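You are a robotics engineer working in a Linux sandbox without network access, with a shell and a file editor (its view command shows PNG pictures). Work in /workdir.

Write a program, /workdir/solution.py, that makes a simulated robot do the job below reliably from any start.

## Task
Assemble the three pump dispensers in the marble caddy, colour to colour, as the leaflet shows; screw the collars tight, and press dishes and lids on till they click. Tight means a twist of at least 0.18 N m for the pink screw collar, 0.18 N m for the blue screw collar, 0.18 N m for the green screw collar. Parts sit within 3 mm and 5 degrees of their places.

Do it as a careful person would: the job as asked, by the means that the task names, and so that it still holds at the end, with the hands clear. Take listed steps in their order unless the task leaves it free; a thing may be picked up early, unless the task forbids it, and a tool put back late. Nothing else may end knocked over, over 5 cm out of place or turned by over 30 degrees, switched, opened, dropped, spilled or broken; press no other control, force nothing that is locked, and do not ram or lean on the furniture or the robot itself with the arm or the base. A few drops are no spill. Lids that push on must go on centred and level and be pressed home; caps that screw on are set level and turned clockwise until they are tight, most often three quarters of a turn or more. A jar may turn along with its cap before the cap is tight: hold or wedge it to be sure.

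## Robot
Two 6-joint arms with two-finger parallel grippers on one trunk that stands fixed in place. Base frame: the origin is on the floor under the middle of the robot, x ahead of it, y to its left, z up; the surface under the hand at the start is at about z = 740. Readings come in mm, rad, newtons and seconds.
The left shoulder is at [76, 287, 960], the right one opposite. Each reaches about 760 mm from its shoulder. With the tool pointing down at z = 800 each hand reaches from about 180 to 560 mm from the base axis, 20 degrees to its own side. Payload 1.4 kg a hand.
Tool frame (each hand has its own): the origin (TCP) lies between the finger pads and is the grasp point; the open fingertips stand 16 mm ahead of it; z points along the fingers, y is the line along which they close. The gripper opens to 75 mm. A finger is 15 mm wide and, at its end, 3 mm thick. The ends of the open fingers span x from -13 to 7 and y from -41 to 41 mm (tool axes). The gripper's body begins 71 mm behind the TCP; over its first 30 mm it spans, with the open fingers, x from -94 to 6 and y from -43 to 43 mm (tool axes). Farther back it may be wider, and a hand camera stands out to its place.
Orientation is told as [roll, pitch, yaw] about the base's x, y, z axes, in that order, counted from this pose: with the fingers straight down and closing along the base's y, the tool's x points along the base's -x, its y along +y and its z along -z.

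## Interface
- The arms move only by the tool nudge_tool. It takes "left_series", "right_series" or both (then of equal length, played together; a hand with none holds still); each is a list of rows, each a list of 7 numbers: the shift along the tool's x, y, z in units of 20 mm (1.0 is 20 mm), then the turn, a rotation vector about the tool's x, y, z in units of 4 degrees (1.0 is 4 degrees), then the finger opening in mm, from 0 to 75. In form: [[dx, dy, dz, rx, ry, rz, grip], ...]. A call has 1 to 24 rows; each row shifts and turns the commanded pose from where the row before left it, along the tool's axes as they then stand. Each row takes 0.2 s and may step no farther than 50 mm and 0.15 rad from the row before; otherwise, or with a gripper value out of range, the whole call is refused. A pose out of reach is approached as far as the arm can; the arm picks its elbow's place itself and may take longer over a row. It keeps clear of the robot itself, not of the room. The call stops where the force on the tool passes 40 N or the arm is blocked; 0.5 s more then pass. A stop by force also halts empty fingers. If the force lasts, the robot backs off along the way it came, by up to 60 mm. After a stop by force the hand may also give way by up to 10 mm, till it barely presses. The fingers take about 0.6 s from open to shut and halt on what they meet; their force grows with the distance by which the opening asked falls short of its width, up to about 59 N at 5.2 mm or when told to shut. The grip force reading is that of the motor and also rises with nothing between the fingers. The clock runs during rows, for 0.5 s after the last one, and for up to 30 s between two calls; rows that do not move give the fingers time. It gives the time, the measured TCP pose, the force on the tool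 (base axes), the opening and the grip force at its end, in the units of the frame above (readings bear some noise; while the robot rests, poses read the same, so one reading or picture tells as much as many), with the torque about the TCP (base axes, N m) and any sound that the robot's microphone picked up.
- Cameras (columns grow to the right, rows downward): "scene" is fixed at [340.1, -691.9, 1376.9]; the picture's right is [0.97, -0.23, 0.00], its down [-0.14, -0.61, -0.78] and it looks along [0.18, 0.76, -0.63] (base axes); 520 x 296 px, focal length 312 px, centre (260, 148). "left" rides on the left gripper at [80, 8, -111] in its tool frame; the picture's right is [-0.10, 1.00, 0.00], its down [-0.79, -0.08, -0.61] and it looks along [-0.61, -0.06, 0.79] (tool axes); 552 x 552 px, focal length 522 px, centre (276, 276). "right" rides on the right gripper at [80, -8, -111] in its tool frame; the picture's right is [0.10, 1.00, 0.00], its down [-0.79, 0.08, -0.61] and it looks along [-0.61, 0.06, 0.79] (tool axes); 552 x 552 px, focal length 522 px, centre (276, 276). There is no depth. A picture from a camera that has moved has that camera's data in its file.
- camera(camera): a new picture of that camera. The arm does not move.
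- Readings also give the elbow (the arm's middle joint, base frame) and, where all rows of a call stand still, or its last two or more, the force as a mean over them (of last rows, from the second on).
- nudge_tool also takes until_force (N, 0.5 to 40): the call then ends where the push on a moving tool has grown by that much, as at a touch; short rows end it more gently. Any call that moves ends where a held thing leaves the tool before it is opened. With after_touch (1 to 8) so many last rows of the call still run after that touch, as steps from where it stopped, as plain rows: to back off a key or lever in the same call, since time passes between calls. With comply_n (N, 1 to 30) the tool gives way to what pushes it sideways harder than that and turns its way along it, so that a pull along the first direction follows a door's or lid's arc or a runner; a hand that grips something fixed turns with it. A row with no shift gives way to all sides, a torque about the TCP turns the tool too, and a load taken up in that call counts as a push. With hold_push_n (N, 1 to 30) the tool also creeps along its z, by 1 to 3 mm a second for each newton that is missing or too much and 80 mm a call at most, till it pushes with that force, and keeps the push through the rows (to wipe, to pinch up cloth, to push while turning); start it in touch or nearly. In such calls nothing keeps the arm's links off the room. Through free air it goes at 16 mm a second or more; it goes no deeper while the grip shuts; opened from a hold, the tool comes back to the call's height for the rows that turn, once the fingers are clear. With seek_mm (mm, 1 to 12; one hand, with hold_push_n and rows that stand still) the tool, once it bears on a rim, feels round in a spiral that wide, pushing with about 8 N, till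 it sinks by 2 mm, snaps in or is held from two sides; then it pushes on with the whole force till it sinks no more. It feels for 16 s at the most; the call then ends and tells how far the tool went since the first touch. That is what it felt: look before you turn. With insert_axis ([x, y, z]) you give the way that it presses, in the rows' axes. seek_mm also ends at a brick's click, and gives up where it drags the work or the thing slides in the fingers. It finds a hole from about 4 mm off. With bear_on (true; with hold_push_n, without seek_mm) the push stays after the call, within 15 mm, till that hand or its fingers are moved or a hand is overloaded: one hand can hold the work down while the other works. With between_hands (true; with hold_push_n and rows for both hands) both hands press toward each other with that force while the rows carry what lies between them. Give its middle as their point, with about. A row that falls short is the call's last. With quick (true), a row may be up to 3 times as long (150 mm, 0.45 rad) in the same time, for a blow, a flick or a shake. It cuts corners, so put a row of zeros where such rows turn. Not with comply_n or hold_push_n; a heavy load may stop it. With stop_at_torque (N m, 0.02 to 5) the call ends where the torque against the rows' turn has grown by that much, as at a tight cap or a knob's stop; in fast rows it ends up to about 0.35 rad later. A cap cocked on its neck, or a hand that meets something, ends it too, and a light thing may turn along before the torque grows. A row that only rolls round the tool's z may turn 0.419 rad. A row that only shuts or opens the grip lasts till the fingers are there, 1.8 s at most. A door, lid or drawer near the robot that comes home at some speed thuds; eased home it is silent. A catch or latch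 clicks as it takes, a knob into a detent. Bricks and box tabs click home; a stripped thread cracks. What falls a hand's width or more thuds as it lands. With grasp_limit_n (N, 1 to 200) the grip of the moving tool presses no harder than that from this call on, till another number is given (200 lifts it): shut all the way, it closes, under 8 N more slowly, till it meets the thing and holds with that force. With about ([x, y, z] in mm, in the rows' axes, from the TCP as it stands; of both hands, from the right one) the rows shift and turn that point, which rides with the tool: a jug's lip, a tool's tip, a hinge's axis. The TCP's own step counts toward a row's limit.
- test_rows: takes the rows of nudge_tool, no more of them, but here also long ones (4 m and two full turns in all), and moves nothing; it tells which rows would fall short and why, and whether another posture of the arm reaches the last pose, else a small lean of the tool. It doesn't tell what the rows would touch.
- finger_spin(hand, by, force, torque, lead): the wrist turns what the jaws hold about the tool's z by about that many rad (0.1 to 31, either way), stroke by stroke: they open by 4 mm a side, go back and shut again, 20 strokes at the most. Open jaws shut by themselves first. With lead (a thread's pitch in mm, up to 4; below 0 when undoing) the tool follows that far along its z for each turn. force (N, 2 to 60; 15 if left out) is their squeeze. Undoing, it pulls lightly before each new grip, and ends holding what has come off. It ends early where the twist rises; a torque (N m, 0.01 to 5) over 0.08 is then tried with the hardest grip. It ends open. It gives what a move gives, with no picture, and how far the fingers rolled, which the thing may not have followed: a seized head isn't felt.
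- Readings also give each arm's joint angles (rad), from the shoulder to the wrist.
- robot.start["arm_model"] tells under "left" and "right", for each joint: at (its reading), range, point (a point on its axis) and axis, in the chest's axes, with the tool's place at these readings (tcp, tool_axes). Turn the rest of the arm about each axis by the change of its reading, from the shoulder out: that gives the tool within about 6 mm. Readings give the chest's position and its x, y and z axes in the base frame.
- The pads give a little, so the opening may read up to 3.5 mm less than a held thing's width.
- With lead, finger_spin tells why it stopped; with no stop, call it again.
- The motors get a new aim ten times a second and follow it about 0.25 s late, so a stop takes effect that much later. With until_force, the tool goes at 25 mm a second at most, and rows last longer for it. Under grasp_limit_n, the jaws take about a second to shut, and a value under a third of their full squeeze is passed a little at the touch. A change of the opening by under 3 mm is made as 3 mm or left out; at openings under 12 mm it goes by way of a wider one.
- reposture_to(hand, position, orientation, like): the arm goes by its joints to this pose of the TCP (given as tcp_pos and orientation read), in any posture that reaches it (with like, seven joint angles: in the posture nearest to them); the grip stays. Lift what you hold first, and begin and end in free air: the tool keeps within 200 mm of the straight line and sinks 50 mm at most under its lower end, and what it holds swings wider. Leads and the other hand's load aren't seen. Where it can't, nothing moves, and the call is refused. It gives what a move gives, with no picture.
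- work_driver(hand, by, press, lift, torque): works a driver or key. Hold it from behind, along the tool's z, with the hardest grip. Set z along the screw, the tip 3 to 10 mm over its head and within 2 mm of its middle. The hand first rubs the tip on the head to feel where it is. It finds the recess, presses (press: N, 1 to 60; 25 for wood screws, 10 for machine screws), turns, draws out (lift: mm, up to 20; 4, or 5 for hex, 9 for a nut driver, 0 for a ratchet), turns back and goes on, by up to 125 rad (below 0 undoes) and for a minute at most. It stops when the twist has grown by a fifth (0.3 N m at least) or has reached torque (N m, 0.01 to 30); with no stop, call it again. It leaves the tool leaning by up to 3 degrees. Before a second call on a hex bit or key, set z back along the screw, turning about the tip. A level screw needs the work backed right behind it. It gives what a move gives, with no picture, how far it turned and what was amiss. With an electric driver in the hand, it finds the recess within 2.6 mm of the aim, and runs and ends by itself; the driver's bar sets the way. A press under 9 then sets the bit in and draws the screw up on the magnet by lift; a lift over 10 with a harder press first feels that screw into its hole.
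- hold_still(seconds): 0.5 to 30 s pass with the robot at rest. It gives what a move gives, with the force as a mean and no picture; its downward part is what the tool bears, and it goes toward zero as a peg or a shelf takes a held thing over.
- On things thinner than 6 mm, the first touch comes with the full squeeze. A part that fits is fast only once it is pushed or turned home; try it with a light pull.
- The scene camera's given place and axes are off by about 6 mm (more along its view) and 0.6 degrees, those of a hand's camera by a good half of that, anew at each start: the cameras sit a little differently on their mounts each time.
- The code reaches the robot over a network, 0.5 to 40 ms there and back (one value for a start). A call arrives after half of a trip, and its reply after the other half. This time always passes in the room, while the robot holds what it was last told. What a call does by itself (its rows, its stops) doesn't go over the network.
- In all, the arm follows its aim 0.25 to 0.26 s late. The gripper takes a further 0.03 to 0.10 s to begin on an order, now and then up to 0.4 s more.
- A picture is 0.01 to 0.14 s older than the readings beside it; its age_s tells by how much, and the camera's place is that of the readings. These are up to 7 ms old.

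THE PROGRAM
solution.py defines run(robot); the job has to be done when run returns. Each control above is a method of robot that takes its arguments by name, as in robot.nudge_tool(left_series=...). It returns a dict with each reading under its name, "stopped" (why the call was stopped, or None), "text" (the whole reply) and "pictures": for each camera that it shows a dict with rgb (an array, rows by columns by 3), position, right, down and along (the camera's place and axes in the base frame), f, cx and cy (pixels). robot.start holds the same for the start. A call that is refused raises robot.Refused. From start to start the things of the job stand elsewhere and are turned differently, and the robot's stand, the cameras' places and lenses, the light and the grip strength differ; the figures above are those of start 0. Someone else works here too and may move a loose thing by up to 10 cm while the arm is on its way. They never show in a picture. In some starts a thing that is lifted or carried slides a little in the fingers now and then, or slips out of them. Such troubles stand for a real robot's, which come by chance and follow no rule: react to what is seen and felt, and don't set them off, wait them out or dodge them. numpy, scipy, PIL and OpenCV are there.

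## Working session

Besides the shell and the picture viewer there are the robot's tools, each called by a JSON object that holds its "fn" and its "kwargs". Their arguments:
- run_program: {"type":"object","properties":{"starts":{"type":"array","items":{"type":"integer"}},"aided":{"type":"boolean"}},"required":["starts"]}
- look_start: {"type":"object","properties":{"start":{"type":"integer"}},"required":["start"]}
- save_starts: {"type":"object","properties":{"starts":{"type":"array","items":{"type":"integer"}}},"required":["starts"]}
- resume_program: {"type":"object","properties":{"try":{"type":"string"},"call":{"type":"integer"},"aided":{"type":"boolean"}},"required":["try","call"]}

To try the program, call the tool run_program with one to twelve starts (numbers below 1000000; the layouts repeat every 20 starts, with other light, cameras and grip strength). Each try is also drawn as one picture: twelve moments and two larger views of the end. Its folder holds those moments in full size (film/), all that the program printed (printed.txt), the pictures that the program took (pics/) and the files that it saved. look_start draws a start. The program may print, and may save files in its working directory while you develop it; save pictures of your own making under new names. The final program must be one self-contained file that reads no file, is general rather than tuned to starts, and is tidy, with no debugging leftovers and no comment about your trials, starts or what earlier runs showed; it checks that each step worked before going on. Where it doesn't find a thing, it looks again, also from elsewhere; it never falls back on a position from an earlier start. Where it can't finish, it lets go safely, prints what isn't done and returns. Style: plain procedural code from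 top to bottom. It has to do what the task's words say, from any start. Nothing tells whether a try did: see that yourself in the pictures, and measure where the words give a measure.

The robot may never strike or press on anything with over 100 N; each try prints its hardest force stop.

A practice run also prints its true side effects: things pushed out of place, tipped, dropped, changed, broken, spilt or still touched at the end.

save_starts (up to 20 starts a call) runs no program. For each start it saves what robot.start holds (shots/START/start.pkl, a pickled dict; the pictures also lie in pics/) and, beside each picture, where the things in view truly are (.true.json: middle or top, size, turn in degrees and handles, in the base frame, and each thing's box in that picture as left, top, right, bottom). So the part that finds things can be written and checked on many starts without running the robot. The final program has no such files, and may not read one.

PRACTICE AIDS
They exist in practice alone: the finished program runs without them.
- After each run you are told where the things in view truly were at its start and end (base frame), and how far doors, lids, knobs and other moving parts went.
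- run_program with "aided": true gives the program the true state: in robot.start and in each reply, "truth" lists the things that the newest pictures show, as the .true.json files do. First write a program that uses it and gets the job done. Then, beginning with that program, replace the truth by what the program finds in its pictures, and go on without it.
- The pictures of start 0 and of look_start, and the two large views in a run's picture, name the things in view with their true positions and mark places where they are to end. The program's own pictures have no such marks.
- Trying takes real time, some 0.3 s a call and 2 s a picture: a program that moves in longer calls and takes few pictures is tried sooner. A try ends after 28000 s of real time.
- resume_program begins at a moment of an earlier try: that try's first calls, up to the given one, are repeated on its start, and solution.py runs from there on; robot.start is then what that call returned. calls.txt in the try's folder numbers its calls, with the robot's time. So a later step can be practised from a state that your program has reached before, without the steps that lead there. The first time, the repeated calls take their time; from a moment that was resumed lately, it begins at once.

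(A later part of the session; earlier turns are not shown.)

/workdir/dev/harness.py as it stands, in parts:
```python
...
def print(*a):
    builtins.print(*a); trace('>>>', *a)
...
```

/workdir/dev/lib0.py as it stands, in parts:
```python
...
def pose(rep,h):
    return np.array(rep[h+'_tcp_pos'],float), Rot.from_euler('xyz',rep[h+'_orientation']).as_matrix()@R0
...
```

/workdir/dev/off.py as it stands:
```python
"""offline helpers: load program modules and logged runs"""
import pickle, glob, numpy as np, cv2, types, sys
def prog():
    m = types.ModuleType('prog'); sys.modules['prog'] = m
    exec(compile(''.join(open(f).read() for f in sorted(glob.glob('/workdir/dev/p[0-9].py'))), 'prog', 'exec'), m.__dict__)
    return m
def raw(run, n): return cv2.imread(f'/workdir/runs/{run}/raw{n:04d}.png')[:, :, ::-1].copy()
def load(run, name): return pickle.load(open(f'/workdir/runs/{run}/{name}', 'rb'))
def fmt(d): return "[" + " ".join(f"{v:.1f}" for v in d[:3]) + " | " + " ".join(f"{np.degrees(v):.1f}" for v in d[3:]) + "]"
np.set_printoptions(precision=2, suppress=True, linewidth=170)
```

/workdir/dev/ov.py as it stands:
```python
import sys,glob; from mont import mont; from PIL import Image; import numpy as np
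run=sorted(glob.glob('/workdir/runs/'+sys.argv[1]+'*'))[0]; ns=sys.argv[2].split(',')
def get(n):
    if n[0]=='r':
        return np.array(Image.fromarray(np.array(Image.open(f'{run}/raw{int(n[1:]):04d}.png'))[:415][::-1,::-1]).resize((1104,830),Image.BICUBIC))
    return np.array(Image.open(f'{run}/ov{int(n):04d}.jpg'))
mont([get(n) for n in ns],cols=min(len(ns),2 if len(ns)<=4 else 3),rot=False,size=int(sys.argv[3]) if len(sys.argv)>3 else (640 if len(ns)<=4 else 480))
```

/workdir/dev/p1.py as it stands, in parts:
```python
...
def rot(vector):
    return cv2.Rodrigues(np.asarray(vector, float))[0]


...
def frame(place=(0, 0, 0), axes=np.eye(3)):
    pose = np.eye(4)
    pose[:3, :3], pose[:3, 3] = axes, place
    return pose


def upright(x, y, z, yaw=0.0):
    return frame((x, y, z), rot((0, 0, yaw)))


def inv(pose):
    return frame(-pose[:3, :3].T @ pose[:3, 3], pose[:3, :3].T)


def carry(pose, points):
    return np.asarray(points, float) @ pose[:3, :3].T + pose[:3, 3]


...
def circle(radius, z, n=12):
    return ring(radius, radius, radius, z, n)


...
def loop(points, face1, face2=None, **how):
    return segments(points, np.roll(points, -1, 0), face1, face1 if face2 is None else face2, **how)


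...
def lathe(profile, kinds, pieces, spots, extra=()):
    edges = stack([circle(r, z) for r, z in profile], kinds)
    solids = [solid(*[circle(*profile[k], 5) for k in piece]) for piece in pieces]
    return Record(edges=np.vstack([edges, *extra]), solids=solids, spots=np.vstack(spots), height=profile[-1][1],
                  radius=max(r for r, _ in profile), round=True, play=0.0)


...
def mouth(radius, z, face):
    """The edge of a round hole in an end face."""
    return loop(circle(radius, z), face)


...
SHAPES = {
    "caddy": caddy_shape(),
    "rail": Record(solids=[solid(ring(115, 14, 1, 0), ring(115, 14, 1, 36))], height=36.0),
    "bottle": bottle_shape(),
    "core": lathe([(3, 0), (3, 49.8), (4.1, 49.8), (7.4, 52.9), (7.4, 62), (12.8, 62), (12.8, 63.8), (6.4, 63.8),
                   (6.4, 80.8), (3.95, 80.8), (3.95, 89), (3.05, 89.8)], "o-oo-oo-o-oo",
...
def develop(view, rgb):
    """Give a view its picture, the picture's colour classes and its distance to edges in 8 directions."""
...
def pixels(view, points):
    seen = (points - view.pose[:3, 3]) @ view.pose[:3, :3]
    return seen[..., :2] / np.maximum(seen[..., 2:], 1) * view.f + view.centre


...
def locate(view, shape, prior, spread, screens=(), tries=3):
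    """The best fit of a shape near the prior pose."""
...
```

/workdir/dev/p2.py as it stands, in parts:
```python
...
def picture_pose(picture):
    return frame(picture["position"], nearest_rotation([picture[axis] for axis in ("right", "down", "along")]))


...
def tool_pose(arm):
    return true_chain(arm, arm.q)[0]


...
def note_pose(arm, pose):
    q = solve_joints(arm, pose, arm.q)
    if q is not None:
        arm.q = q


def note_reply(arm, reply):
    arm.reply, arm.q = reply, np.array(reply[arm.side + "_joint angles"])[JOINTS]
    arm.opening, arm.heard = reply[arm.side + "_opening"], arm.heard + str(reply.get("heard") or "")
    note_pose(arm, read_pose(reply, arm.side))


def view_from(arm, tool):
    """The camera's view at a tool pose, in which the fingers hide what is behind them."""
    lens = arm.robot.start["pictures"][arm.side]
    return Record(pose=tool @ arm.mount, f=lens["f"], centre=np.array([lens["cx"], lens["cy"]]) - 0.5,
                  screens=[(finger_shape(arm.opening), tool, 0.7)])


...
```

```bash
cd /workdir && awk '/CHECKPOINT dish_blue/,0' runs/023_start3/trace.txt | head -30 | cut -c1-170; for s in 0 1 2 4; do echo "== $s"; grep -E "DROP|FOUND" runs/027_start$s/trace.txt | cut -c1-200 | uniq | head -30; done
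```

```text
CHECKPOINT dish_blue 562
PLAN blue dish {'side': 'right', 'cost': 7.2, 'tilt': 30.0, 'swing': 0.0, 'pick_yaw': 17.4, 'place_yaw': 37.4} 2.3s
 #564 t=1066 tool [ 452.27 -175.13  829.51] open 51.6
     blue dish ok q 0.80 n 65 tint 1.00 [2.8 0.8 -0.8 | 0.0 0.4 0.0]
 #566 t=1068 tool [ 453.86 -176.09  786.64] open 51.6
     blue dish ok q 0.63 n 58 tint 1.00 [0.7 -0.4 -0.0 | 0.0 0.1 0.0]
 #568 t=1070 tool [ 454.34 -177.78  770.23] open 51.6
     blue dish ok q 0.83 n 72 tint 1.00 [-0.1 -0.6 0.2 | -0.2 0.3 -0.0]
  grip 28.6 36.4 part in tool [ 0.34 -0.18  0.31]
 #570 t=1072 tool [ 455.12 -177.63  769.33] open 28.6
     blue dish ok q 0.93 n 63 tint 1.00 [-0.2 -0.2 0.3 | 0.3 0.0 -0.0]
 #572 t=1075 tool [ 452.54 -178.05  806.9 ] open 28.6
     blue dish ok q 0.88 n 58 tint 1.00 [0.4 0.3 -0.2 | 0.7 -0.4 0.0]
  !573 stopped in row 6 (right hand): the held thing left the tool; the commanded pose is now the measured one thud
>>> the right hand did not get through (stopped in row 6 (right hand): the held thing left the tool; the commanded pose is now the measured one)
 #577 t=1083 tool [ 370.89 -182.18  947.26] open 42.9
     spot blue dish None 0.8s
 #579 t=1086 tool [ 338.87 -250.76  948.82] open 42.9
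     spot blue dish None 0.8s
 #581 t=1090 tool [ 382.59 -275.46  949.7 ] open 42.9
     spot blue dish None 0.8s
 #583 t=1096 tool [ 360.63 -107.62  948.33] open 42.9
     spot blue dish None 0.8s
 #585 t=1099 tool [ 418.2  -180.44  947.27] open 42.9
     spot blue dish None 0.9s
 #587 t=1103 tool [ 316.52 -225.15  946.81] open 42.9
     spot blue dish None 0.7s
 #589 t=1107 tool [378.2  -89.53 949.24] open 42.9
     spot blue dish None 0.9s
 #591 t=1111 tool [ 287.19 -108.82  946.36] open 42.9
== 0
DROP green bottle 0.35 -9 [502.81 264.53 930.01]
FOUND green bottle ([587.0, 127.0, 766.0], 90, '') truth [([586.0, 125.0, 764.0], 76.0, 90)] 20s 14 calls
DROP blue bottle 0.6 19 [476.74 134.44 923.49]
FOUND blue bottle ([582.0, 104.0, 765.0], 90, '') truth [([581.0, 101.0, 764.0], 133.0, 90)] 7s 8 calls
FOUND pink bottle None truth [([493.0, 342.0, 789.0], -108.0, 0)] 57s 38 calls
FOUND pink bottle None truth [([493.0, 342.0, 789.0], -108.0, 0)] 65s 36 calls
FOUND pink bottle None truth [([493.0, 342.0, 789.0], -108.0, 0)] 66s 42 calls
FOUND pink bottle None truth [([493.0, 342.0, 789.0], -108.0, 0)] 71s 37 calls
FOUND pink bottle None truth [([493.0, 342.0, 789.0], -108.0, 0)] 70s 36 calls
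FOUND pink bottle None truth [([493.0, 342.0, 789.0], -108.0, 0)] 67s 36 calls
== 1
DROP green bottle 0.0 3 [489.47 432.53 861.26]
FOUND green bottle ([483.0, 437.0, 791.0], 1, '') truth [([498.0, 443.0, 789.0], -97.0, 0)] 7s 8 calls
DROP blue bottle 0.0 -10 [470.55 284.55 859.65]
FOUND blue bottle ([557.0, 272.0, 770.0], 100, '') truth [([570.0, 279.0, 769.0], -95.0, 100)] 7s 8 calls
DROP pink bottle 0.35 -12 [476.48 266.51 930.18]
FOUND pink bottle ([688.0, 172.0, 766.0], 90, '') truth [([700.0, 178.0, 764.0], -117.0, 90)] 8s 8 calls
FOUND pink bottle ([688.0, 174.0, 766.0], 90, '') truth [([700.0, 178.0, 764.0], -117.0, 90)] 7s 4 calls
FOUND pink bottle ([688.0, 172.0, 766.0], 90, '') truth [([700.0, 178.0, 764.0], -117.0, 90)] 9s 8 calls
FOUND pink bottle ([687.0, 172.0, 766.0], 90, '') truth [([700.0, 178.0, 764.0], -117.0, 90)] 8s 6 calls
FOUND pink bottle ([688.0, 172.0, 767.0], 90, '') truth [([700.0, 178.0, 764.0], -117.0, 90)] 8s 6 calls
FOUND pink bottle ([687.0, 172.0, 766.0], 90, '') truth [([700.0, 178.0, 764.0], -117.0, 90)] 8s 6 calls
DROP green core 0.6 3 [435.04 126.88 952.91]
FOUND green core ([432.0, 194.0, 756.0], 82, '') truth [([449.0, 205.0, 750.0], 132.0, 81)] 14s 26 calls
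== 2
DROP green bottle 0.0 20 [497.62 442.08 860.22]
FOUND green bottle ([481.0, 442.0, 791.0], 1, '') truth [([469.0, 443.0, 789.0], -89.0, 0)] 7s 8 calls
DROP blue bottle 0.35 -18 [496.65 200.3  929.4 ]
FOUND blue bottle ([631.0, 235.0, 765.0], 90, '') truth [([619.0, 238.0, 764.0], -168.0, 90)] 7s 8 calls
FOUND blue bottle ([630.0, 235.0, 764.0], 90, '') truth [([619.0, 238.0, 764.0], -168.0, 90)] 7s 8 calls
FOUND blue bottle ([630.0, 234.0, 764.0], 90, '') truth [([619.0, 238.0, 764.0], -168.0, 90)] 7s 8 calls
FOUND blue bottle ([630.0, 234.0, 765.0], 90, '') truth [([619.0, 238.0, 764.0], -168.0, 90)] 7s 8 calls
FOUND blue bottle ([630.0, 234.0, 765.0], 90, '') truth [([619.0, 238.0, 764.0], -168.0, 90)] 8s 8 calls
FOUND blue bottle ([630.0, 234.0, 764.0], 90, '') truth [([619.0, 238.0, 764.0], -168.0, 90)] 8s 8 calls
FOUND blue bottle ([630.0, 234.0, 764.0], 90, '') truth [([619.0, 238.0, 764.0], -168.0, 90)] 7s 8 calls
DROP pink bottle 0.35 -16 [497.99 274.13 929.41]
FOUND pink bottle ([564.0, 276.0, 791.0], 56, '') truth [([553.0, 280.0, 790.0], -89.0, 56)] 26s 26 calls
DROP green core 0.35 -19 [425.28 225.62 949.74]
FOUND green core ([274.0, 127.0, 749.0], 81, '') truth [([266.0, 128.0, 750.0], 25.0, 80)] 29s 40 calls
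DROP pink core 0.0 -12 [388.18 289.81 885.27]
FOUND pink core ([463.0, 291.0, 760.0], 80, '') truth [([454.0, 293.0, 758.0], -99.0, 81)] 12s 26 calls
DROP pink collar 0.6 13 [ 340.97 -172.75  820.22]
FOUND pink collar ([344.0, -179.0, 760.0], 179, '') truth [([337.0, -176.0, 758.0], 169.0, 180)] 6s 8 calls
FOUND pink collar ([344.0, -179.0, 760.0], 180, '') truth [([337.0, -176.0, 758.0], 169.0, 180)] 5s 8 calls
FOUND pink collar ([344.0, -179.0, 760.0], 179, '') truth [([337.0, -176.0, 758.0], 169.0, 180)] 7s 8 calls
FOUND pink collar ([389.0, 14.0, 752.0], 179, '') truth [([383.0, 16.0, 750.0], 98.0, 180)] 6s 8 calls
DROP pink dish 0.6 -18 [469.06 -68.38 907.44]
FOUND pink dish ([476.0, -135.0, 763.0], 46, '') truth [([470.0, -129.0, 759.0], -113.0, 48)] 11s 8 calls
DROP pink lid 0.0 14 [ 505.09 -319.98  830.88]
FOUND pink lid ([471.0, -314.0, 772.0], 91, '') truth [([466.0, -308.0, 767.0], -100.0, 90)] 6s 8 calls
== 4
FOUND green bottle ([451.0, 406.0, 790.0], 0, '') truth [([458.0, 407.0, 789.0], -108.0, 0)] 1s 2 calls
DROP green bottle 0.6 -12 [464.9  145.85 927.9 ]
FOUND green bottle ([540.0, 228.0, 772.0], 90, '') truth [([547.0, 230.0, 772.0], -90.0, 90)] 13s 10 calls
FOUND green bottle ([539.0, 228.0, 772.0], 90, '') truth [([547.0, 230.0, 772.0], -90.0, 90)] 7s 8 calls
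FOUND green bottle ([539.0, 228.0, 772.0], 90, '') truth [([547.0, 230.0, 772.0], -90.0, 90)] 8s 8 calls
FOUND green bottle ([539.0, 228.0, 772.0], 90, '') truth [([547.0, 230.0, 772.0], -90.0, 90)] 13s 10 calls
FOUND green bottle ([539.0, 228.0, 772.0], 90, '') truth [([547.0, 230.0, 772.0], -90.0, 90)] 7s 8 calls
DROP blue bottle 0.0 -16 [503.08 288.24 854.82]
FOUND blue bottle ([528.0, 300.0, 790.0], 1, '') truth [([535.0, 302.0, 789.0], -67.0, 0)] 6s 8 calls
DROP pink bottle 0.0 -16 [503.79 358.09 854.95]
FOUND pink bottle ([526.0, 355.0, 790.0], 1, '') truth [([533.0, 357.0, 789.0], -93.0, 0)] 7s 8 calls
DROP blue core 0.6 -16 [446.71 194.39 952.24]
FOUND blue core ([385.0, 173.0, 751.0], 80, '') truth [([394.0, 176.0, 750.0], -75.0, 81)] 14s 28 calls
DROP pink core 0.6 5 [440.11 176.49 973.22]
FOUND pink core ([450.0, 172.0, 755.0], 80, '') truth [([462.0, 176.0, 750.0], -99.0, 81)] 13s 26 calls
FOUND pink core ([450.0, 171.0, 756.0], 80, '') truth [([462.0, 176.0, 750.0], -99.0, 81)] 13s 26 calls
FOUND pink core ([450.0, 172.0, 756.0], 81, '') truth [([462.0, 176.0, 750.0], -99.0, 81)] 11s 26 calls
FOUND pink core ([450.0, 172.0, 756.0], 80, '') truth [([462.0, 176.0, 750.0], -99.0, 81)] 10s 26 calls
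FOUND pink core ([450.0, 172.0, 756.0], 80, '') truth [([462.0, 176.0, 750.0], -99.0, 81)] 14s 26 calls
FOUND pink core ([451.0, 172.0, 755.0], 81, '') truth [([462.0, 176.0, 750.0], -99.0, 81)] 14s 26 calls
DROP blue collar 0.0 -9 [ 348.01 -248.27  819.66]
FOUND blue collar ([352.0, -261.0, 757.0], 1, '') truth [([362.0, -258.0, 758.0], -90.0, 0)] 5s 8 calls
DROP blue dish 0.35 1 [ 441.5  -198.94  906.71]
FOUND blue dish ([399.0, -125.0, 761.0], 180, '') truth [([409.0, -119.0, 757.0], 153.0, 180)] 7s 8 calls
DROP blue lid 0.35 5 [ 495.88 -105.82  925.27]
FOUND blue lid ([396.0, -150.0, 771.0], 0, '') truth [([407.0, -145.0, 767.0], -53.0, 180)] 8s 10 calls
```

```bash
cd /workdir && awk '/CHECKPOINT bottle_green/,/CHECKPOINT bottle_pink/' runs/027_start0/trace.txt | grep -E "PLAN|>>>|grip|!|FOUND|CHECK" | cut -c1-150 | uniq -c | head -50; awk '/CHECKPOINT bottle_blue/,/CHECKPOINT bottle_pink/' runs/027_start0/trace.txt | sed -n '28,60p' | cut -c1-140;  awk '/CHECKPOINT bottle_pink/,0' runs/027_start0/trace.txt | head -12 | cut -c1-140; head -45 runs/027_start0/trace.txt | grep spot
```

```text
      1 CHECKPOINT bottle_green 46
      1 PLAN green bottle {'side': 'left', 'cost': 8.5, 'tilt': 30.0, 'swing': 0.0, 'pick_yaw': -18.1, 'place_yaw': 0.2} 0.3s
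      1   grip 47.5 34.9 part in tool [ 1.27 -0.46 -0.39]
      1 >>> dropped green bottle u=0.35
      1 FOUND green bottle ([587.0, 127.0, 766.0], 90, '') truth [([586.0, 125.0, 764.0], 76.0, 90)] 20s 14 calls
      1 PLAN green bottle None 0.0s
      1 PLAN green bottle {'side': 'left', 'cost': 7.7, 'tilt': 120.0, 'swing': 0.0, 'pick_yaw': -13.8, 'place_yaw': 0.0} 0.1s
      1 PLAN green bottle None 0.0s
      1 PLAN green bottle {'side': 'left', 'cost': 11.3, 'tilt': 125.0, 'swing': 0.0, 'pick_yaw': -13.8, 'place_yaw': 45.0} 0.2s
      1 PLAN green bottle {'side': 'left', 'cost': 13.1, 'tilt': 60.0, 'swing': 0.0, 'pick_yaw': 45.0, 'place_yaw': 0.2} 0.1s
      1   grip 47.5 34.0 part in tool [-0.21 -0.85 -1.09]
      1 PLAN green bottle {'side': 'left', 'cost': 13.4, 'tilt': 65.0, 'swing': 0.0, 'pick_yaw': 44.7, 'place_yaw': 0.2} 0.1s
      1   grip 47.5 33.7 part in tool [-1.38 -1.36 -1.19]
      7 >>> the caddy can't be made out
      1 CHECKPOINT bottle_blue 199
      1 PLAN blue bottle {'side': 'left', 'cost': 6.6, 'tilt': 20.0, 'swing': 0.0, 'pick_yaw': -18.0, 'place_yaw': 0.3} 0.4s
      1   grip 47.5 35.5 part in tool [0.4  1.08 0.05]
      1   !211 None thud
      1 >>> dropped blue bottle u=0.6
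      1 FOUND blue bottle ([582.0, 104.0, 765.0], 90, '') truth [([581.0, 101.0, 764.0], 133.0, 90)] 7s 8 calls
      1 PLAN blue bottle None 0.0s
      1 PLAN blue bottle {'side': 'left', 'cost': 15.2, 'tilt': 125.0, 'swing': 0.0, 'pick_yaw': -72.2, 'place_yaw': -0.0} 0.3s
      1 PLAN blue bottle None 0.0s
      1 PLAN blue bottle {'side': 'left', 'cost': 16.0, 'tilt': 135.0, 'swing': 0.0, 'pick_yaw': -72.2, 'place_yaw': 45.0} 0.3s
      1 PLAN blue bottle {'side': 'left', 'cost': 14.4, 'tilt': 50.0, 'swing': 0.0, 'pick_yaw': 45.0, 'place_yaw': 0.3} 0.1s
      1   grip 47.5 33.9 part in tool [ 0.7  -1.79  0.03]
      1 PLAN blue bottle {'side': 'left', 'cost': 14.7, 'tilt': 50.0, 'swing': 0.0, 'pick_yaw': 44.8, 'place_yaw': 0.3} 0.2s
      1   grip 47.5 34.8 part in tool [-4.45 -0.51  5.44]
      8 >>> the left hand did not get through (held back)
      1 CHECKPOINT bottle_pink 261
     blue bottle ok q 0.88 n 103 tint 0.75 [0.9 0.1 0.2 | 0.9 0.5 -0.3]
 #227 t=525 tool [584.68  95.81 788.11] open 70.5
     blue bottle ok q 0.95 n 124 tint 0.75 [-0.3 1.2 -0.0 | -0.8 -0.5 0.3]
 #229 t=527 tool [585.68  97.55 769.16] open 70.5
     blue bottle ok q 0.80 n 94 tint 1.00 [0.2 0.2 0.0 | 0.3 0.0 -1.3]
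  grip 47.5 33.9 part in tool [ 0.7  -1.79  0.03]
 #231 t=529 tool [584.72  97.76 767.03] open 47.5
     blue bottle ok q 0.81 n 96 tint 1.00 [-0.9 0.5 0.4 | -0.3 0.1 -0.6]
 #233 t=532 tool [580.83  98.73 798.29] open 47.5
     blue bottle ok q 0.92 n 103 tint 1.00 [-0.3 0.1 -0.1 | -0.1 0.0 1.6]
  push 3.0 rows 18 F [0.1, -0.2, 1.4] T [-0.04, 0.1, -0.03] yaw 45
PLAN blue bottle {'side': 'left', 'cost': 14.7, 'tilt': 50.0, 'swing': 0.0, 'pick_yaw': 44.8, 'place_yaw': 0.3} 0.2s
 #242 t=558 tool [346.77 131.74 826.27] open 70.5
     blue bottle ok q 0.94 n 171 tint 1.00 [-0.8 0.3 1.8 | -0.4 0.5 0.4]
 #244 t=560 tool [344.61 132.68 792.77] open 70.5
     blue bottle ok q 0.92 n 175 tint 1.00 [0.5 0.4 -0.2 | 0.1 0.0 -0.0]
 #246 t=562 tool [343.06 134.66 778.3 ] open 70.2
     blue bottle ok q 0.93 n 179 tint 1.00 [-0.1 -0.1 -0.7 | 0.0 -0.2 -0.0]
 #248 t=564 tool [344.33 133.39 778.83] open 70.0
     blue bottle ok q 0.91 n 166 tint 1.00 [-0.4 -0.8 -0.2 | 0.1 0.1 -0.1]
 #250 t=566 tool [344.74 132.51 777.83] open 70.0
     blue bottle ok q 0.91 n 166 tint 1.00 [0.3 -0.7 -1.1 | 0.0 -0.2 -0.1]
  grip 47.5 34.8 part in tool [-4.45 -0.51  5.44]
 #253 t=570 tool [348.77 133.32 765.56] open 47.5
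     blue bottle ok q 0.92 n 139 tint 1.00 [0.6 -1.2 1.1 | 0.2 0.6 -0.4]
>>> the left hand did not get through (held back)
>>> the left hand did not get through (held back)
>>> the left hand did not get through (held back)
>>> the left hand did not get through (held back)
>>> the left hand did not get through (held back)
>>> the left hand did not get through (held back)
>>> the left hand did not get through (held back)
>>> the left hand did not get through (held back)
CHECKPOINT bottle_pink 261
 #264 t=593 tool [336.27  73.23 909.71] open 47.5
     blue bottle ok q 0.88 n 150 tint 1.00 [0.1 -0.0 -0.0 | -0.1 0.2 -0.0]
     caddy ok q 1.00 n 58 tint 0.50 [-0.4 -2.1 -0.2 | -0.1 0.1 -0.2]
 #267 t=600 tool [486.9   41.16 834.12] open 47.5
     blue bottle ok q 0.89 n 151 tint 1.00 [0.0 0.0 -0.0 | 0.1 0.0 -0.1]
     caddy ok q 0.98 n 65 tint 0.50 [1.8 0.0 0.5 | -0.0 0.4 0.3]
  OFF [-1.0 -0.4 23.5 | -0.1 -0.3 -0.4] truth ([486.0, 38.0, 813.0], 180.0, 0) ([483.0, 40.0, 753.0], -90.0, 0)
  push 3.0 rows 13 F [-5.1, 3.1, 6.3] T [0.0, 0.15, -0.07] yaw -0
 #269 t=603 tool [488.97  41.52 825.97] open 47.5
     blue bottle ok q 0.91 n 148 tint 1.00 [-0.5 -0.0 0.1 | -0.0 0.4 -0.2]
     caddy ok q 0.98 n 64 tint 0.50 [0.8 0.0 -1.3 | -0.0 0.4 0.1]
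     spot caddy (0.81, 253, [483.0, 44.0, 739.0], -89) 1.2s
     spot pink collar (0.87, 53, [368.0, -165.0, 747.0], 0) 0.4s
     spot blue collar (0.95, 55, [366.0, -240.0, 742.0], 0) 0.5s
     spot green collar (0.99, 44, [364.0, -316.0, 739.0], 0) 0.4s
     spot pink dish (0.87, 30, [445.0, -170.0, 748.0], 0) 0.7s
     spot blue dish (0.8, 29, [437.0, -320.0, 748.0], 0) 0.6s
     spot green dish (0.73, 26, [441.0, -245.0, 748.0], 0) 0.5s
     spot pink lid (0.92, 23, [515.0, -324.0, 749.0], 0) 0.5s
     spot blue lid (1.0, 32, [522.0, -175.0, 749.0], 0) 0.5s
     spot green lid (1.0, 33, [519.0, -250.0, 749.0], 0) 0.4s
     spot pink bottle (0.95, 86, [492.0, 347.0, 749.0], -18) 1.2s
     spot blue bottle (0.97, 125, [469.0, 276.0, 749.0], -18) 1.1s
     spot green bottle (0.96, 42, [516.0, 418.0, 749.0], 72) 1.0s
     spot pink core (0.9, 42, [364.0, 309.0, 751.0], 0) 0.4s
     spot blue core None 0.4s
     spot green core (0.77, 25, [387.0, 380.0, 752.0], 0) 0.4s
     spot blue core (0.97, 33, [412.0, 453.0, 752.0], 0) 0.4s
```

View /workdir/runs/027_start0/film.png

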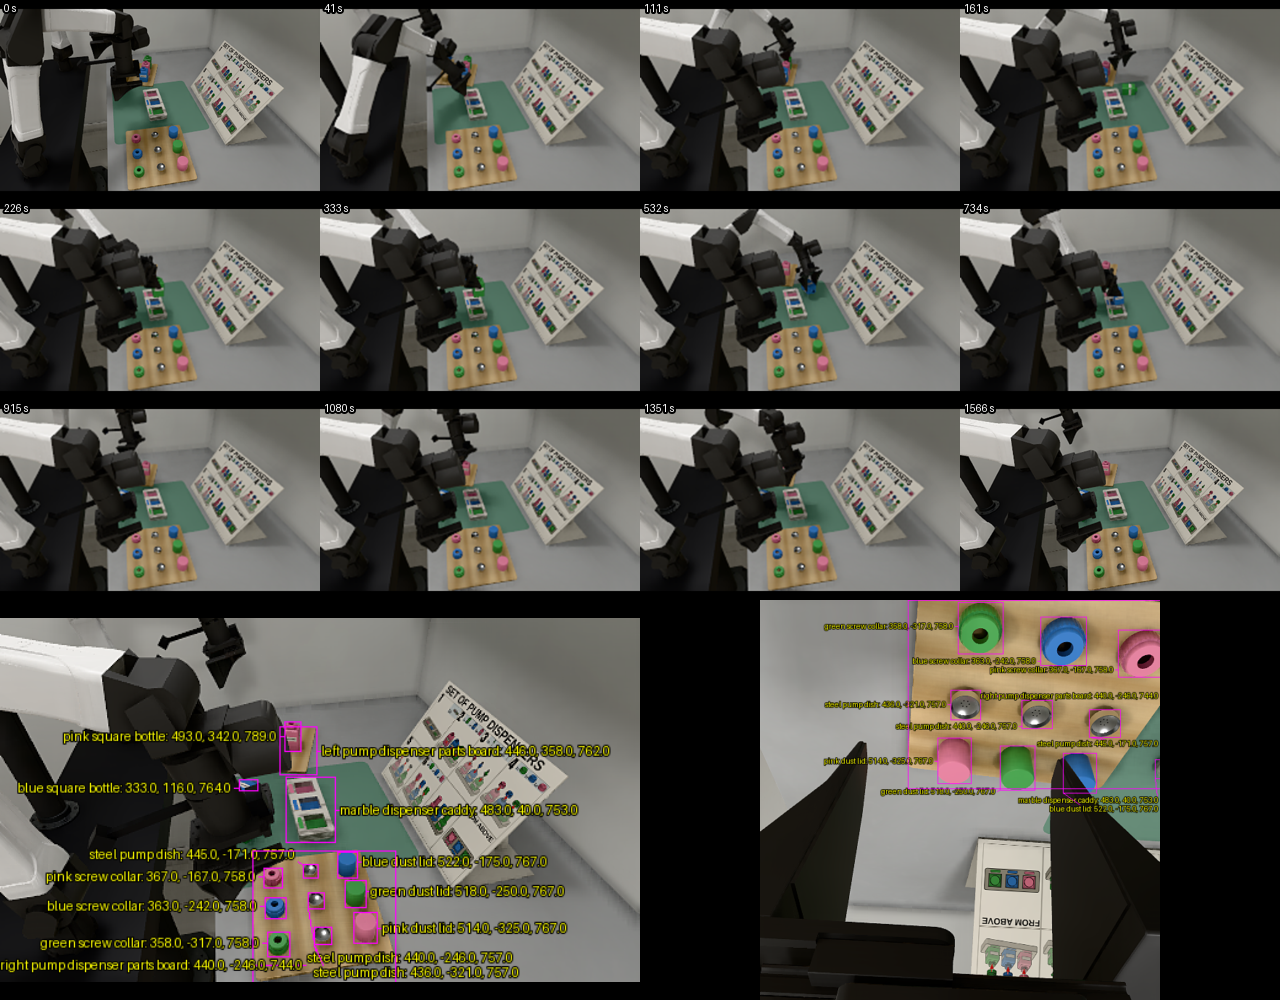

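```bash
cd /workdir && ./py - <<'E'
import pickle, numpy as np
L=pickle.load(open('/workdir/runs/027_start0/log.pkl','rb'))
for name,kw,rep in L[240:264]:
    if name=='nudge_tool':
        r=np.array(kw['left_series'])
        print(rep['n'],len(r),np.round(r[:,:3].sum(0)*20),rep['left_tcp_pos'],np.round(rep['left_joint angles'],2),rep['left_wrist_force'],rep['stopped'], rep['text'][:0])
print(L[254][2]['text'][:900])
S=pickle.load(open('/workdir/runs/027_start0/start.pkl','rb')); print(S['arm_model']['left']['range'])
E
```

```text
241 1 [0. 0. 0.] [347.0, 128.2, 826.7] [0.18 0.83 0.   1.58 1.15 1.01 0.82] [-0.5, -0.5, 0.1] None 
243 8 [-21.   4.  26.] [344.6, 128.6, 793.0] [0.18 0.92 0.   1.6  1.07 0.99 0.82] [0.1, 0.5, 0.6] None 
245 7 [-14.   1.  15.] [343.5, 130.8, 779.1] [0.17 0.96 0.   1.6  1.04 0.98 0.8 ] [-2.2, 0.1, 2.7] None 
247 6 [-5. -2.  6.] [344.5, 129.5, 779.3] [0.17 0.97 0.   1.58 1.05 0.98 0.81] [-2.9, 1.3, 7.0] None 
249 5 [-5. -0.  6.] [344.8, 128.7, 778.3] [0.18 0.97 0.   1.58 1.04 0.98 0.81] [-2.8, 2.5, 9.0] None 
251 5 [-4. -1.  6.] [345.1, 128.5, 777.6] [0.18 0.97 0.   1.58 1.04 0.98 0.81] [-4.0, 3.6, 13.8] None 
252 3 [0. 0. 0.] [349.0, 129.3, 766.0] [0.18 0.98 0.   1.58 1.   1.01 0.83] [0.4, 1.9, 8.5] None 
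254 9 [ 16.  -5. -30.] [352.5, 128.2, 778.4] [0.19 0.93 0.   1.6  1.   1.03 0.86] [1.1, 0.6, -0.6] None 
255 10 [ 36. -11. -64.] [362.1, 127.6, 850.4] [0.19 0.77 0.   1.53 1.19 1.06 0.87] [-0.4, -0.1, -0.3] None 
256 5 [-5. -8. -6.] [372.5, 126.4, 852.1] [0.2  0.78 0.   1.48 1.2  1.09 0.89] [1.2, -0.4, -0.5] None 
257 5 [-6. -9. -6.] [383.5, 125.2, 854.7] [0.21 0.78 0.   1.43 1.22 1.12 0.91] [0.0, 0.1, -0.9] None 
258 5 [ -7. -10.  -6.] [395.6, 122.8, 856.3] [0.22 0.81 0.   1.36 1.23 1.16 0.93] [0.0, 1.0, -0.5] None 
259 5 [ -7. -11.  -5.] [408.0, 120.8, 859.9] [0.23 0.83 0.   1.29 1.26 1.19 0.95] [-0.6, -0.3, -0.5] None 
260 5 [ -7. -11.  -5.] [422.5, 118.5, 862.3] [0.24 0.85 0.   1.21 1.28 1.22 0.97] [-0.5, 0.9, -0.4] None 
261 16 [-6. 60. 75.] [355.4, 130.8, 796.1] [0.18 0.87 0.   1.61 1.02 1.05 0.86] [-0.7, 0.4, -0.3] None 
262 24 [  71.  -63. -108.] [338.6, 68.7, 911.4] [ 0.9  -0.01  0.    2.29  0.21  2.19  0.71] [-0.1, -0.3, 0.6] None 
263 4 [ 2. -1. -2.] [335.5, 68.1, 911.4] [ 0.92 -0.03  0.    2.33  0.16  2.23  0.7 ] [0.1, 0.0, -0.3] None 
clock: 574.8
left_tcp_pos: [362.1, 127.6, 850.4]
left_orientation: [-0.038, 0.614, 0.761]
left_wrist_force: [-0.4, -0.1, -0.3]
left_ft_torque: [-0.01, -0.01, -0.01]
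left_opening: 47.5
left_grip_force: 34.7
left_joint angles: [0.194, 0.773, 0.0, 1.531, 1.194, 1.056, 0.871]
left_elbow: [259.9, 261.0, 1149.0]
right_tcp_pos: [298.5, -336.9, 983.3]
right_orientation: [0.0, -0.242, 0.021]
right_wrist_force: [0.3, 0.3, 0.4]
right_ft_torque: [0.0, 0.01, -0.02]
right_opening: 75.0
right_grip_force: 0.0
right_joint angles: [-0.152, -0.173, 0.0, 1.957, 1.121, 1.529, -0.168]
right_elbow: [35.2, -296.1, 1219.9]
left joints allow a turn about the tool's z of: [2.967, -1.047]
chest position: [0.2, 0.1, 959.9]
chest axes: [[1.0, 0.0, 0.0], [0.0, 1.0, 0.0], [0.0, 0.0, 1.0]]
[[-2.58309, 3.01942], [-1.53589, 2.05949], [0.0, 0.0], [0.03491, 3.05433], [-1.53589, 1.53589], [0.03491, 3.10669], [-2.05949, 2.05949]]
```

```bash
cd /workdir && ./py dev/ov.py 027_start0 r242,r250,r253 400; ls runs/027_start0/film | head -20
```

```text
00_0s.png
01_41s.png
02_111s.png
03_161s.png
04_226s.png
05_333s.png
06_532s.png
07_734s.png
08_915s.png
09_1080s.png
10_1351s.png
11_1566s.png
```

View /tmp/a.png

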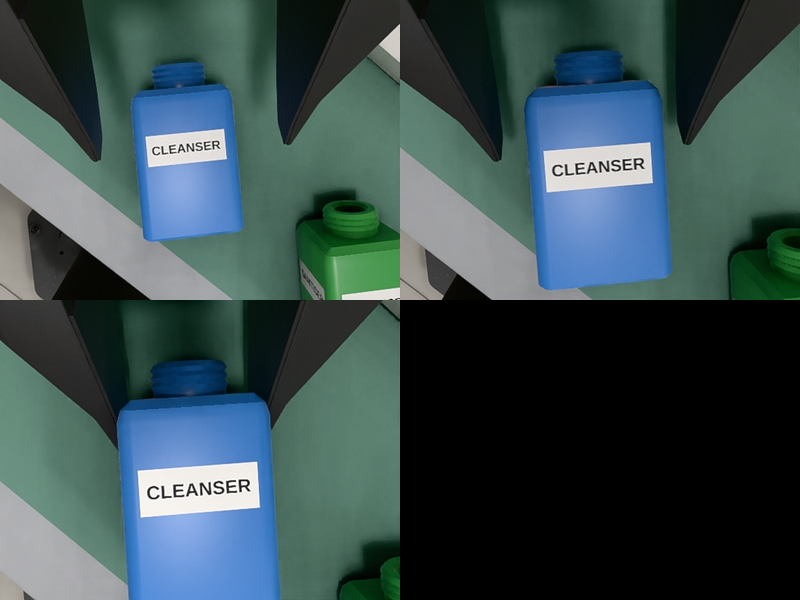

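```bash
cd /workdir && awk '/DROP pink collar/,/CHECKPOINT dish_pink/' runs/027_start2/trace.txt | grep -vE "^ +spot" | cut -c1-150 | head -64 | grep -v "PLAN.*None"; awk '/DROP blue lid/,0' runs/027_start4/trace.txt | cut -c1-150 | head -30
```

```text
DROP pink collar 0.6 13 [ 340.97 -172.75  820.22]
>>> dropped pink collar u=0.6
 #521 t=1162 tool [ 252.76 -205.54  949.81] open 50.2
 #523 t=1171 tool [ 302.41 -145.49  890.28] open 50.2
 #525 t=1176 tool [ 294.84 -189.03  889.84] open 50.2
 #527 t=1180 tool [ 324.61 -222.28  889.61] open 50.2
FOUND pink collar ([344.0, -179.0, 760.0], 179, '') truth [([337.0, -176.0, 758.0], 169.0, 180)] 6s 8 calls
PLAN pink collar {'side': 'right', 'cost': 12.5, 'tilt': 140.0, 'swing': 0.0, 'pick_yaw': 113.1, 'place_yaw': -0.0} 2.1s
PLAN pink collar {'side': 'right', 'cost': 11.8, 'tilt': 140.0, 'swing': 0.0, 'pick_yaw': 113.1, 'place_yaw': 45.0} 1.9s
PLAN pink collar {'side': 'left', 'cost': 15.2, 'tilt': 65.0, 'swing': 0.0, 'pick_yaw': 45.0, 'place_yaw': 20.9} 0.1s
 #529 t=1189 tool [ 344.51 -174.27  818.23] open 59.2
     pink collar ok q 0.57 n 57 tint 1.00 [-1.4 0.1 -2.8 | 1.1 0.1 -0.0]
 #531 t=1192 tool [ 342.4  -172.65  783.85] open 59.2
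     pink collar ok q 0.59 n 65 tint 1.00 [0.1 -0.3 0.1 | 2.1 1.7 -0.0]
 #533 t=1194 tool [ 341.56 -173.09  766.35] open 59.2
     pink collar FAIL q 0.54 n 61 tint 1.00 [0.6 -1.5 0.4 | 3.0 0.3 -0.0]
>>> the pink collar is not where it was
 #536 t=1202 tool [ 245.73 -202.89  949.91] open 59.2
 #538 t=1209 tool [ 300.89 -151.41  890.57] open 59.2
 #540 t=1213 tool [ 296.45 -190.41  889.24] open 59.2
 #542 t=1217 tool [ 316.7  -233.06  889.11] open 59.2
FOUND pink collar ([344.0, -179.0, 760.0], 180, '') truth [([337.0, -176.0, 758.0], 169.0, 180)] 5s 8 calls
PLAN pink collar {'side': 'right', 'cost': 13.4, 'tilt': 140.0, 'swing': 0.0, 'pick_yaw': 113.1, 'place_yaw': -0.0} 1.9s
PLAN pink collar {'side': 'right', 'cost': 11.3, 'tilt': 140.0, 'swing': 0.0, 'pick_yaw': 113.1, 'place_yaw': 45.0} 1.9s
PLAN pink collar {'side': 'left', 'cost': 15.0, 'tilt': 65.0, 'swing': 0.0, 'pick_yaw': 45.0, 'place_yaw': -24.1} 0.1s
 #544 t=1226 tool [ 345.89 -173.49  819.6 ] open 59.2
     pink collar ok q 0.59 n 59 tint 1.00 [-1.6 -0.1 -2.5 | 1.3 1.5 -0.0]
 #546 t=1228 tool [ 341.78 -175.2   785.37] open 59.2
     pink collar ok q 0.61 n 70 tint 1.00 [0.2 -0.2 -0.2 | 3.4 1.6 -0.1]
 #548 t=1231 tool [ 340.52 -172.35  766.42] open 59.2
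     pink collar FAIL q 0.54 n 61 tint 1.00 [0.4 -0.9 0.4 | 2.2 0.9 0.0]
>>> the pink collar is not where it was
 #551 t=1238 tool [ 244.74 -205.6   951.2 ] open 59.2
 #553 t=1246 tool [ 285.   -162.01  889.11] open 59.2
 #555 t=1251 tool [ 295.21 -196.59  889.23] open 59.2
 #557 t=1255 tool [ 319.32 -225.82  889.7 ] open 59.2
FOUND pink collar ([344.0, -179.0, 760.0], 179, '') truth [([337.0, -176.0, 758.0], 169.0, 180)] 7s 8 calls
PLAN pink collar {'side': 'right', 'cost': 13.1, 'tilt': 140.0, 'swing': 0.0, 'pick_yaw': 113.1, 'place_yaw': -0.0} 2.3s
PLAN pink collar {'side': 'right', 'cost': 13.7, 'tilt': 140.0, 'swing': 0.0, 'pick_yaw': 113.1, 'place_yaw': 45.0} 2.2s
PLAN pink collar {'side': 'left', 'cost': 16.8, 'tilt': 65.0, 'swing': 0.0, 'pick_yaw': 45.0, 'place_yaw': -39.1} 0.1s
 #559 t=1265 tool [ 344.22 -172.72  818.35] open 59.2
     pink collar ok q 0.57 n 58 tint 1.00 [-1.5 -0.5 -2.4 | 1.0 0.8 0.0]
 #561 t=1267 tool [ 341.33 -175.53  784.67] open 59.2
     pink collar ok q 0.61 n 72 tint 1.00 [0.4 0.1 -0.3 | 3.6 3.5 -0.2]
 #563 t=1270 tool [ 341.2  -174.02  765.95] open 59.2
     pink collar ok q 0.57 n 66 tint 1.00 [1.0 -0.8 1.1 | 0.5 3.9 0.2]
 #565 t=1272 tool [ 342.02 -173.51  766.26] open 59.2
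     pink collar ok q 0.58 n 68 tint 1.00 [-0.1 -0.3 -0.7 | 3.4 1.5 -0.3]
 #567 t=1274 tool [ 340.04 -176.82  765.5 ] open 59.2
     pink collar ok q 0.64 n 75 tint 1.00 [0.4 0.0 -0.9 | 3.3 1.2 -0.4]
  grip 37.1 33.3 part in tool [-4.62 -1.88  3.93]
 #570 t=1278 tool [ 342.03 -176.56  765.2 ] open 37.1
     pink collar ok q 0.59 n 58 tint 1.00 [-0.8 -2.0 0.8 | -0.2 -0.2 0.0]
 #572 t=1281 tool [ 343.13 -172.46  794.54] open 37.1
     pink collar ok q 0.59 n 58 tint 1.00 [-0.0 -0.0 -0.1 | 0.2 0.0 -0.0]
  push 3.0 rows 19 F [-1.0, -1.3, 2.3] T [-0.04, 0.03, -0.02] yaw 39
PLAN pink collar {'side': 'left', 'cost': 16.4, 'tilt': 65.0, 'swing': 0.0, 'pick_yaw': 44.8, 'place_yaw': -69.1} 0.1s
 #582 t=1311 tool [377.27   6.53 821.64] open 59.8
DROP blue lid 0.35 5 [ 495.88 -105.82  925.27]
>>> dropped blue lid u=0.35
 #742 t=1558 tool [ 402.31 -142.4   945.07] open 50.7
 #744 t=1562 tool [ 381.32 -222.07  947.8 ] open 50.7
 #746 t=1570 tool [ 358.55 -117.15  904.3 ] open 50.7
 #748 t=1574 tool [ 345.84 -153.74  896.72] open 50.7
 #750 t=1579 tool [ 362.87 -195.05  900.14] open 50.7
FOUND blue lid ([396.0, -150.0, 771.0], 0, '') truth [([407.0, -145.0, 767.0], -53.0, 180)] 8s 10 calls
PLAN blue lid {'side': 'right', 'cost': 6.6, 'tilt': 30.0, 'swing': 0.0, 'pick_yaw': 9.1, 'place_yaw': 53.7} 2.4s
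 #752 t=1587 tool [ 391.53 -150.1   833.1 ] open 59.7
     blue lid ok q 0.85 n 57 tint 1.00 [0.4 2.1 -1.4 | 0.0 0.0 -0.0]
 #754 t=1590 tool [ 390.74 -148.76  796.68] open 59.7
     blue lid ok q 0.59 n 55 tint 1.00 [-0.8 0.1 -0.4 | 0.0 0.1 -0.0]
 #756 t=1592 tool [ 391.24 -148.54  776.8 ] open 59.7
     blue lid ok q 0.62 n 54 tint 1.00 [0.0 -0.3 -0.4 | -0.0 0.1 0.0]
  grip 37.4 33.8 part in tool [ 0.35 -0.26 -0.01]
 #758 t=1594 tool [ 390.66 -148.73  776.17] open 37.4
     blue lid ok q 0.61 n 37 tint 1.00 [0.1 -0.1 -0.2 | -0.0 2.6 -0.1]
 #760 t=1597 tool [ 387.5  -149.64  815.36] open 37.4
     blue lid FAIL q 0.54 n 41 tint 1.00 [-0.1 -0.0 0.1 | 0.0 -0.0 -0.0]
     blue lid ok q 0.87 n 45 tint 1.00 [5.6 1.3 -3.8 | -0.1 -1.4 -0.0]
 #762 t=1603 tool [496.27  -3.33 921.08] open 37.4
     blue lid ok q 0.82 n 42 tint 1.00 [0.5 0.5 -0.3 | 0.3 -0.5 0.0]
     caddy ok q 0.97 n 197 tint 0.50 [-2.1 1.5 -0.2 | -0.1 -0.2 -0.1]
     blue bottle ok q 0.97 n 140 tint 1.00 [0.1 0.1 0.2 | 0.2 -0.1 -0.6]
 #765 t=1608 tool [466.99  30.3  906.37] open 37.4
     blue lid ok q 0.90 n 46 tint 1.00 [0.4 0.3 -0.2 | 0.3 -0.9 0.0]
     caddy ok q 0.98 n 289 tint 1.00 [0.9 -0.6 -0.4 | -0.0 -0.3 -0.1]
     blue bottle ok q 0.96 n 138 tint 1.00 [-0.1 0.2 0.1 | 0.1 0.0 -0.8]
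  OFF [-1.4 1.1 40.4 | 0.1 -0.9 0.0] truth ([481.0, 37.0, 897.0], -23.0, 179) ([487.0, 40.0, 789.0], -90.0, 0)
```

```bash
cd /workdir && cat dev/ov.py && ./py - <<'E'
import cv2, numpy as np
ims=[]
for run,n,c in (('027_start2',529,None),('027_start2',531,None),('027_start4',748,None),('027_start4',754,None)):
    r=cv2.imread(f'/workdir/runs/{run}/raw{n:04d}.png'); o=cv2.imread(f'/workdir/runs/{run}/ov{n:04d}.jpg')
    r=cv2.resize(r,None,fx=2,fy=2,interpolation=cv2.INTER_CUBIC)[:830][::-1,::-1]
    m=(np.abs(o.astype(int)-r).sum(2)>150); ys,xs=np.nonzero(m); cx,cy=int(np.median(xs)),int(np.median(ys))
    cx=np.clip(cx,170,1104-170); cy=np.clip(cy,170,830-170)
    ims.append(np.vstack([r[cy-170:cy+170,cx-170:cx+170],o[cy-170:cy+170,cx-170:cx+170]]))
cv2.imwrite('/tmp/a.png',np.hstack(ims))
E
```

```text
import sys,glob; from mont import mont; from PIL import Image; import numpy as np
run=sorted(glob.glob('/workdir/runs/'+sys.argv[1]+'*'))[0]; ns=sys.argv[2].split(',')
def get(n):
    if n[0]=='r':
        return np.array(Image.fromarray(np.array(Image.open(f'{run}/raw{int(n[1:]):04d}.png'))[:415][::-1,::-1]).resize((1104,830),Image.BICUBIC))
    return np.array(Image.open(f'{run}/ov{int(n):04d}.jpg'))
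mont([get(n) for n in ns],cols=min(len(ns),2 if len(ns)<=4 else 3),rot=False,size=int(sys.argv[3]) if len(sys.argv)>3 else (640 if len(ns)<=4 else 480))
```

View /tmp/a.png

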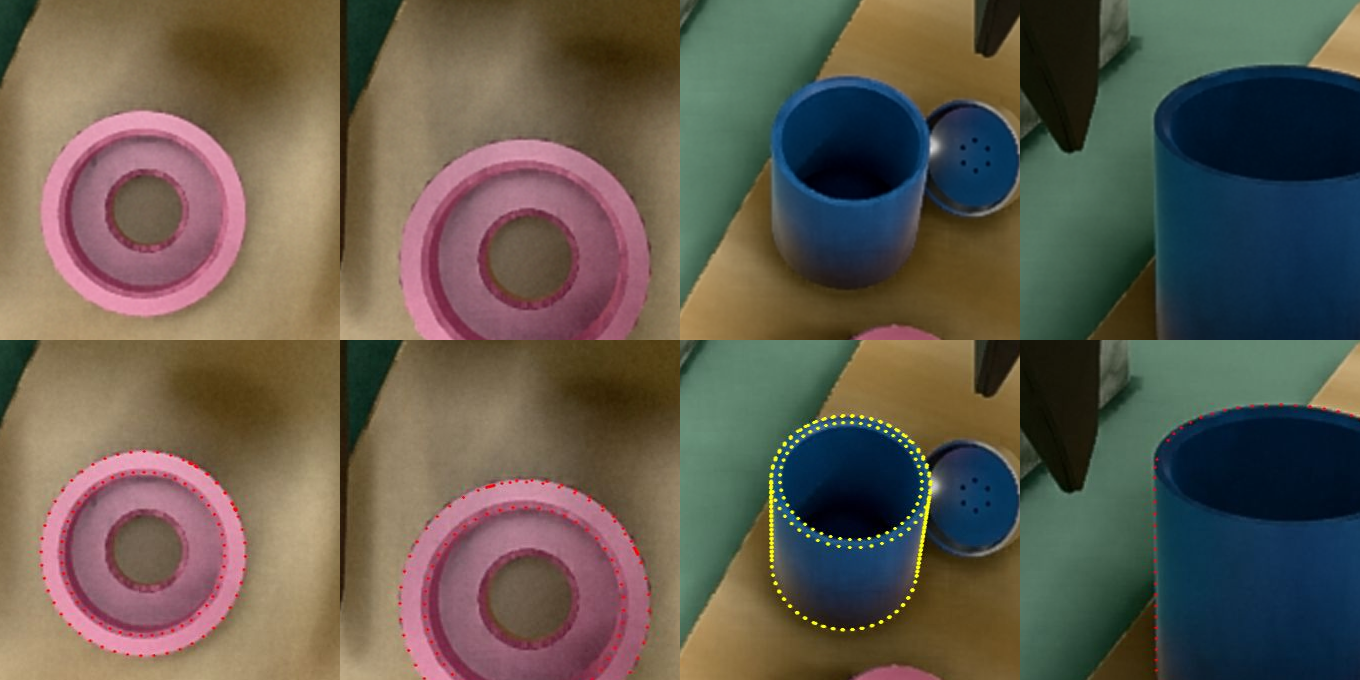

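```bash
cd /workdir/dev && cat > t_mouth.py <<'E'
from off import *
P=prog(); D=P.DEG
def views(run,ck,side,ns):
    L=load(run,'log.pkl'); S=load(run,'start.pkl'); A,T,_=load(run,ck+'.ck')
    arm=P.Record(robot=P.Record(start=S),**A[side]); out=[]
    for n in ns:
        rep=[r for _,_,r in L[:n-1] if side+'_tcp_pos' in r][-1]; P.note_reply(arm,rep)
        P.note_pose(arm,P.picture_pose(L[n-1][2]['pictures'][side])@P.inv(arm.given_mount))
        out.append(P.develop(P.view_from(arm,P.tool_pose(arm)),raw(run,n)/arm.white))
    return out,T
def flipped(kind,mid): 
    s=P.SHAPES[kind]; return P.frame(np.add(mid,(0,0,s.height/2)),P.rot((0,np.pi,0)))
if __name__=='__main__':
    V,_=views('027_start2','collar_pink','right',[523,525,527,529,531,533])
    def collar(r,z): return P.lathe([(18.75, 0.2), (18.75, 13.3), (16.55, 13.3), (16.55, 18), (15.55, 19.85)], "co-oo",[(0, 1), (2, 3, 4)], [P.circle(12, 18, 2)], [P.mouth(6.95, 19.85, P.UP), P.mouth(r, z, -P.UP)])
    for r in (15,15.2,15.4,15.6):
        print('collar',r,[round(float(P.locate(v,collar(r,.2),flipped('collar',(344,-179,759)),(3,3,3,.03,.03,.03)).quality),2) for v in V])
    V,_=views('027_start4','lid_blue','right',[746,748,750,752,754,756])
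    def lid(r,z): return P.lathe([(19.05, 0.2), (19.05, 36), (18, 38.05)], "coo", [(0, 1, 2)], [P.circle(12, 36, 1)],[P.loop(P.circle(r,z),-P.UP,sunk=False)])
    up=P.upright(396,-149,750)
    print('up',[(round(float(f.quality),2),round(f.support)) for v in V for f in [P.locate(v,P.SHAPES['lid'],up,(3,3,3,.03,.03,.03))]])
    for r in (16.3,16.6,16.9):
        print('lid',r,[(round(float(f.quality),2),round(f.support)) for v in V for f in [P.locate(v,lid(r,.2),flipped('lid',(396,-149,769)),(3,3,3,.03,.03,.03))]])
E
../py t_mouth.py
```

```text
collar 15 [0.84, 0.85, 0.78, 0.56, 0.56, 0.51]
collar 15.2 [0.84, 0.87, 0.83, 0.73, 0.63, 0.62]
collar 15.4 [0.81, 0.84, 0.77, 1.0, 0.97, 0.87]
collar 15.6 [0.74, 0.79, 0.75, 1.0, 0.98, 1.0]
up [(1.0, 48), (1.0, 48), (0.91, 44), (0.8, 55), (0.83, 67), (0.54, 59)]
lid 16.3 [(0.8, 86), (0.8, 87), (0.77, 81), (0.61, 90), (0.59, 93), (0.51, 83)]
lid 16.6 [(0.84, 91), (0.81, 88), (0.75, 79), (0.59, 88), (0.59, 92), (0.51, 82)]
lid 16.9 [(0.76, 85), (0.77, 87), (0.83, 85), (0.58, 85), (0.58, 93), (0.51, 83)]
```

```bash
cd /workdir/dev && cat > /tmp/t.py <<'E'
from t_mouth import *
V,_=views('027_start4','lid_blue','right',[750,756])
ims=[]
for v in V:
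    f=P.locate(v,P.SHAPES['lid'],P.upright(396,-149,750),(3,3,3,.01,.01,.01)); pose=f.pose@P.frame((0,0,38.2),P.rot((0,np.pi,0)))
    c=P.pixels(v,pose[:3,3]); R=np.linalg.norm(P.pixels(v,P.carry(pose,P.circle(19,0)))-c,axis=1).max()*1.15; k=320/R
    M=np.array([[k,0,320-k*c[0]],[0,k,320-k*c[1]]]); im=cv2.warpAffine(np.clip(255*(v.image/255)**.6*1.3,0,255).astype(np.uint8),M,(640,640),flags=cv2.INTER_CUBIC)
    for (r,z),col in (((19.05,.2),(255,255,0)),((18,.2),(255,0,0)),((16.6,2),(255,255,255))):
        for p in P.pixels(v,P.carry(pose,P.circle(r,z,6))): cv2.circle(im,tuple(np.round(M@[*p,1]).astype(int)),1,col,-1)
    ims.append(im[::-1,::-1,::-1])
cv2.imwrite('/tmp/a.png',np.hstack(ims))
E
../py /tmp/t.py
```

```text
(no output)
```

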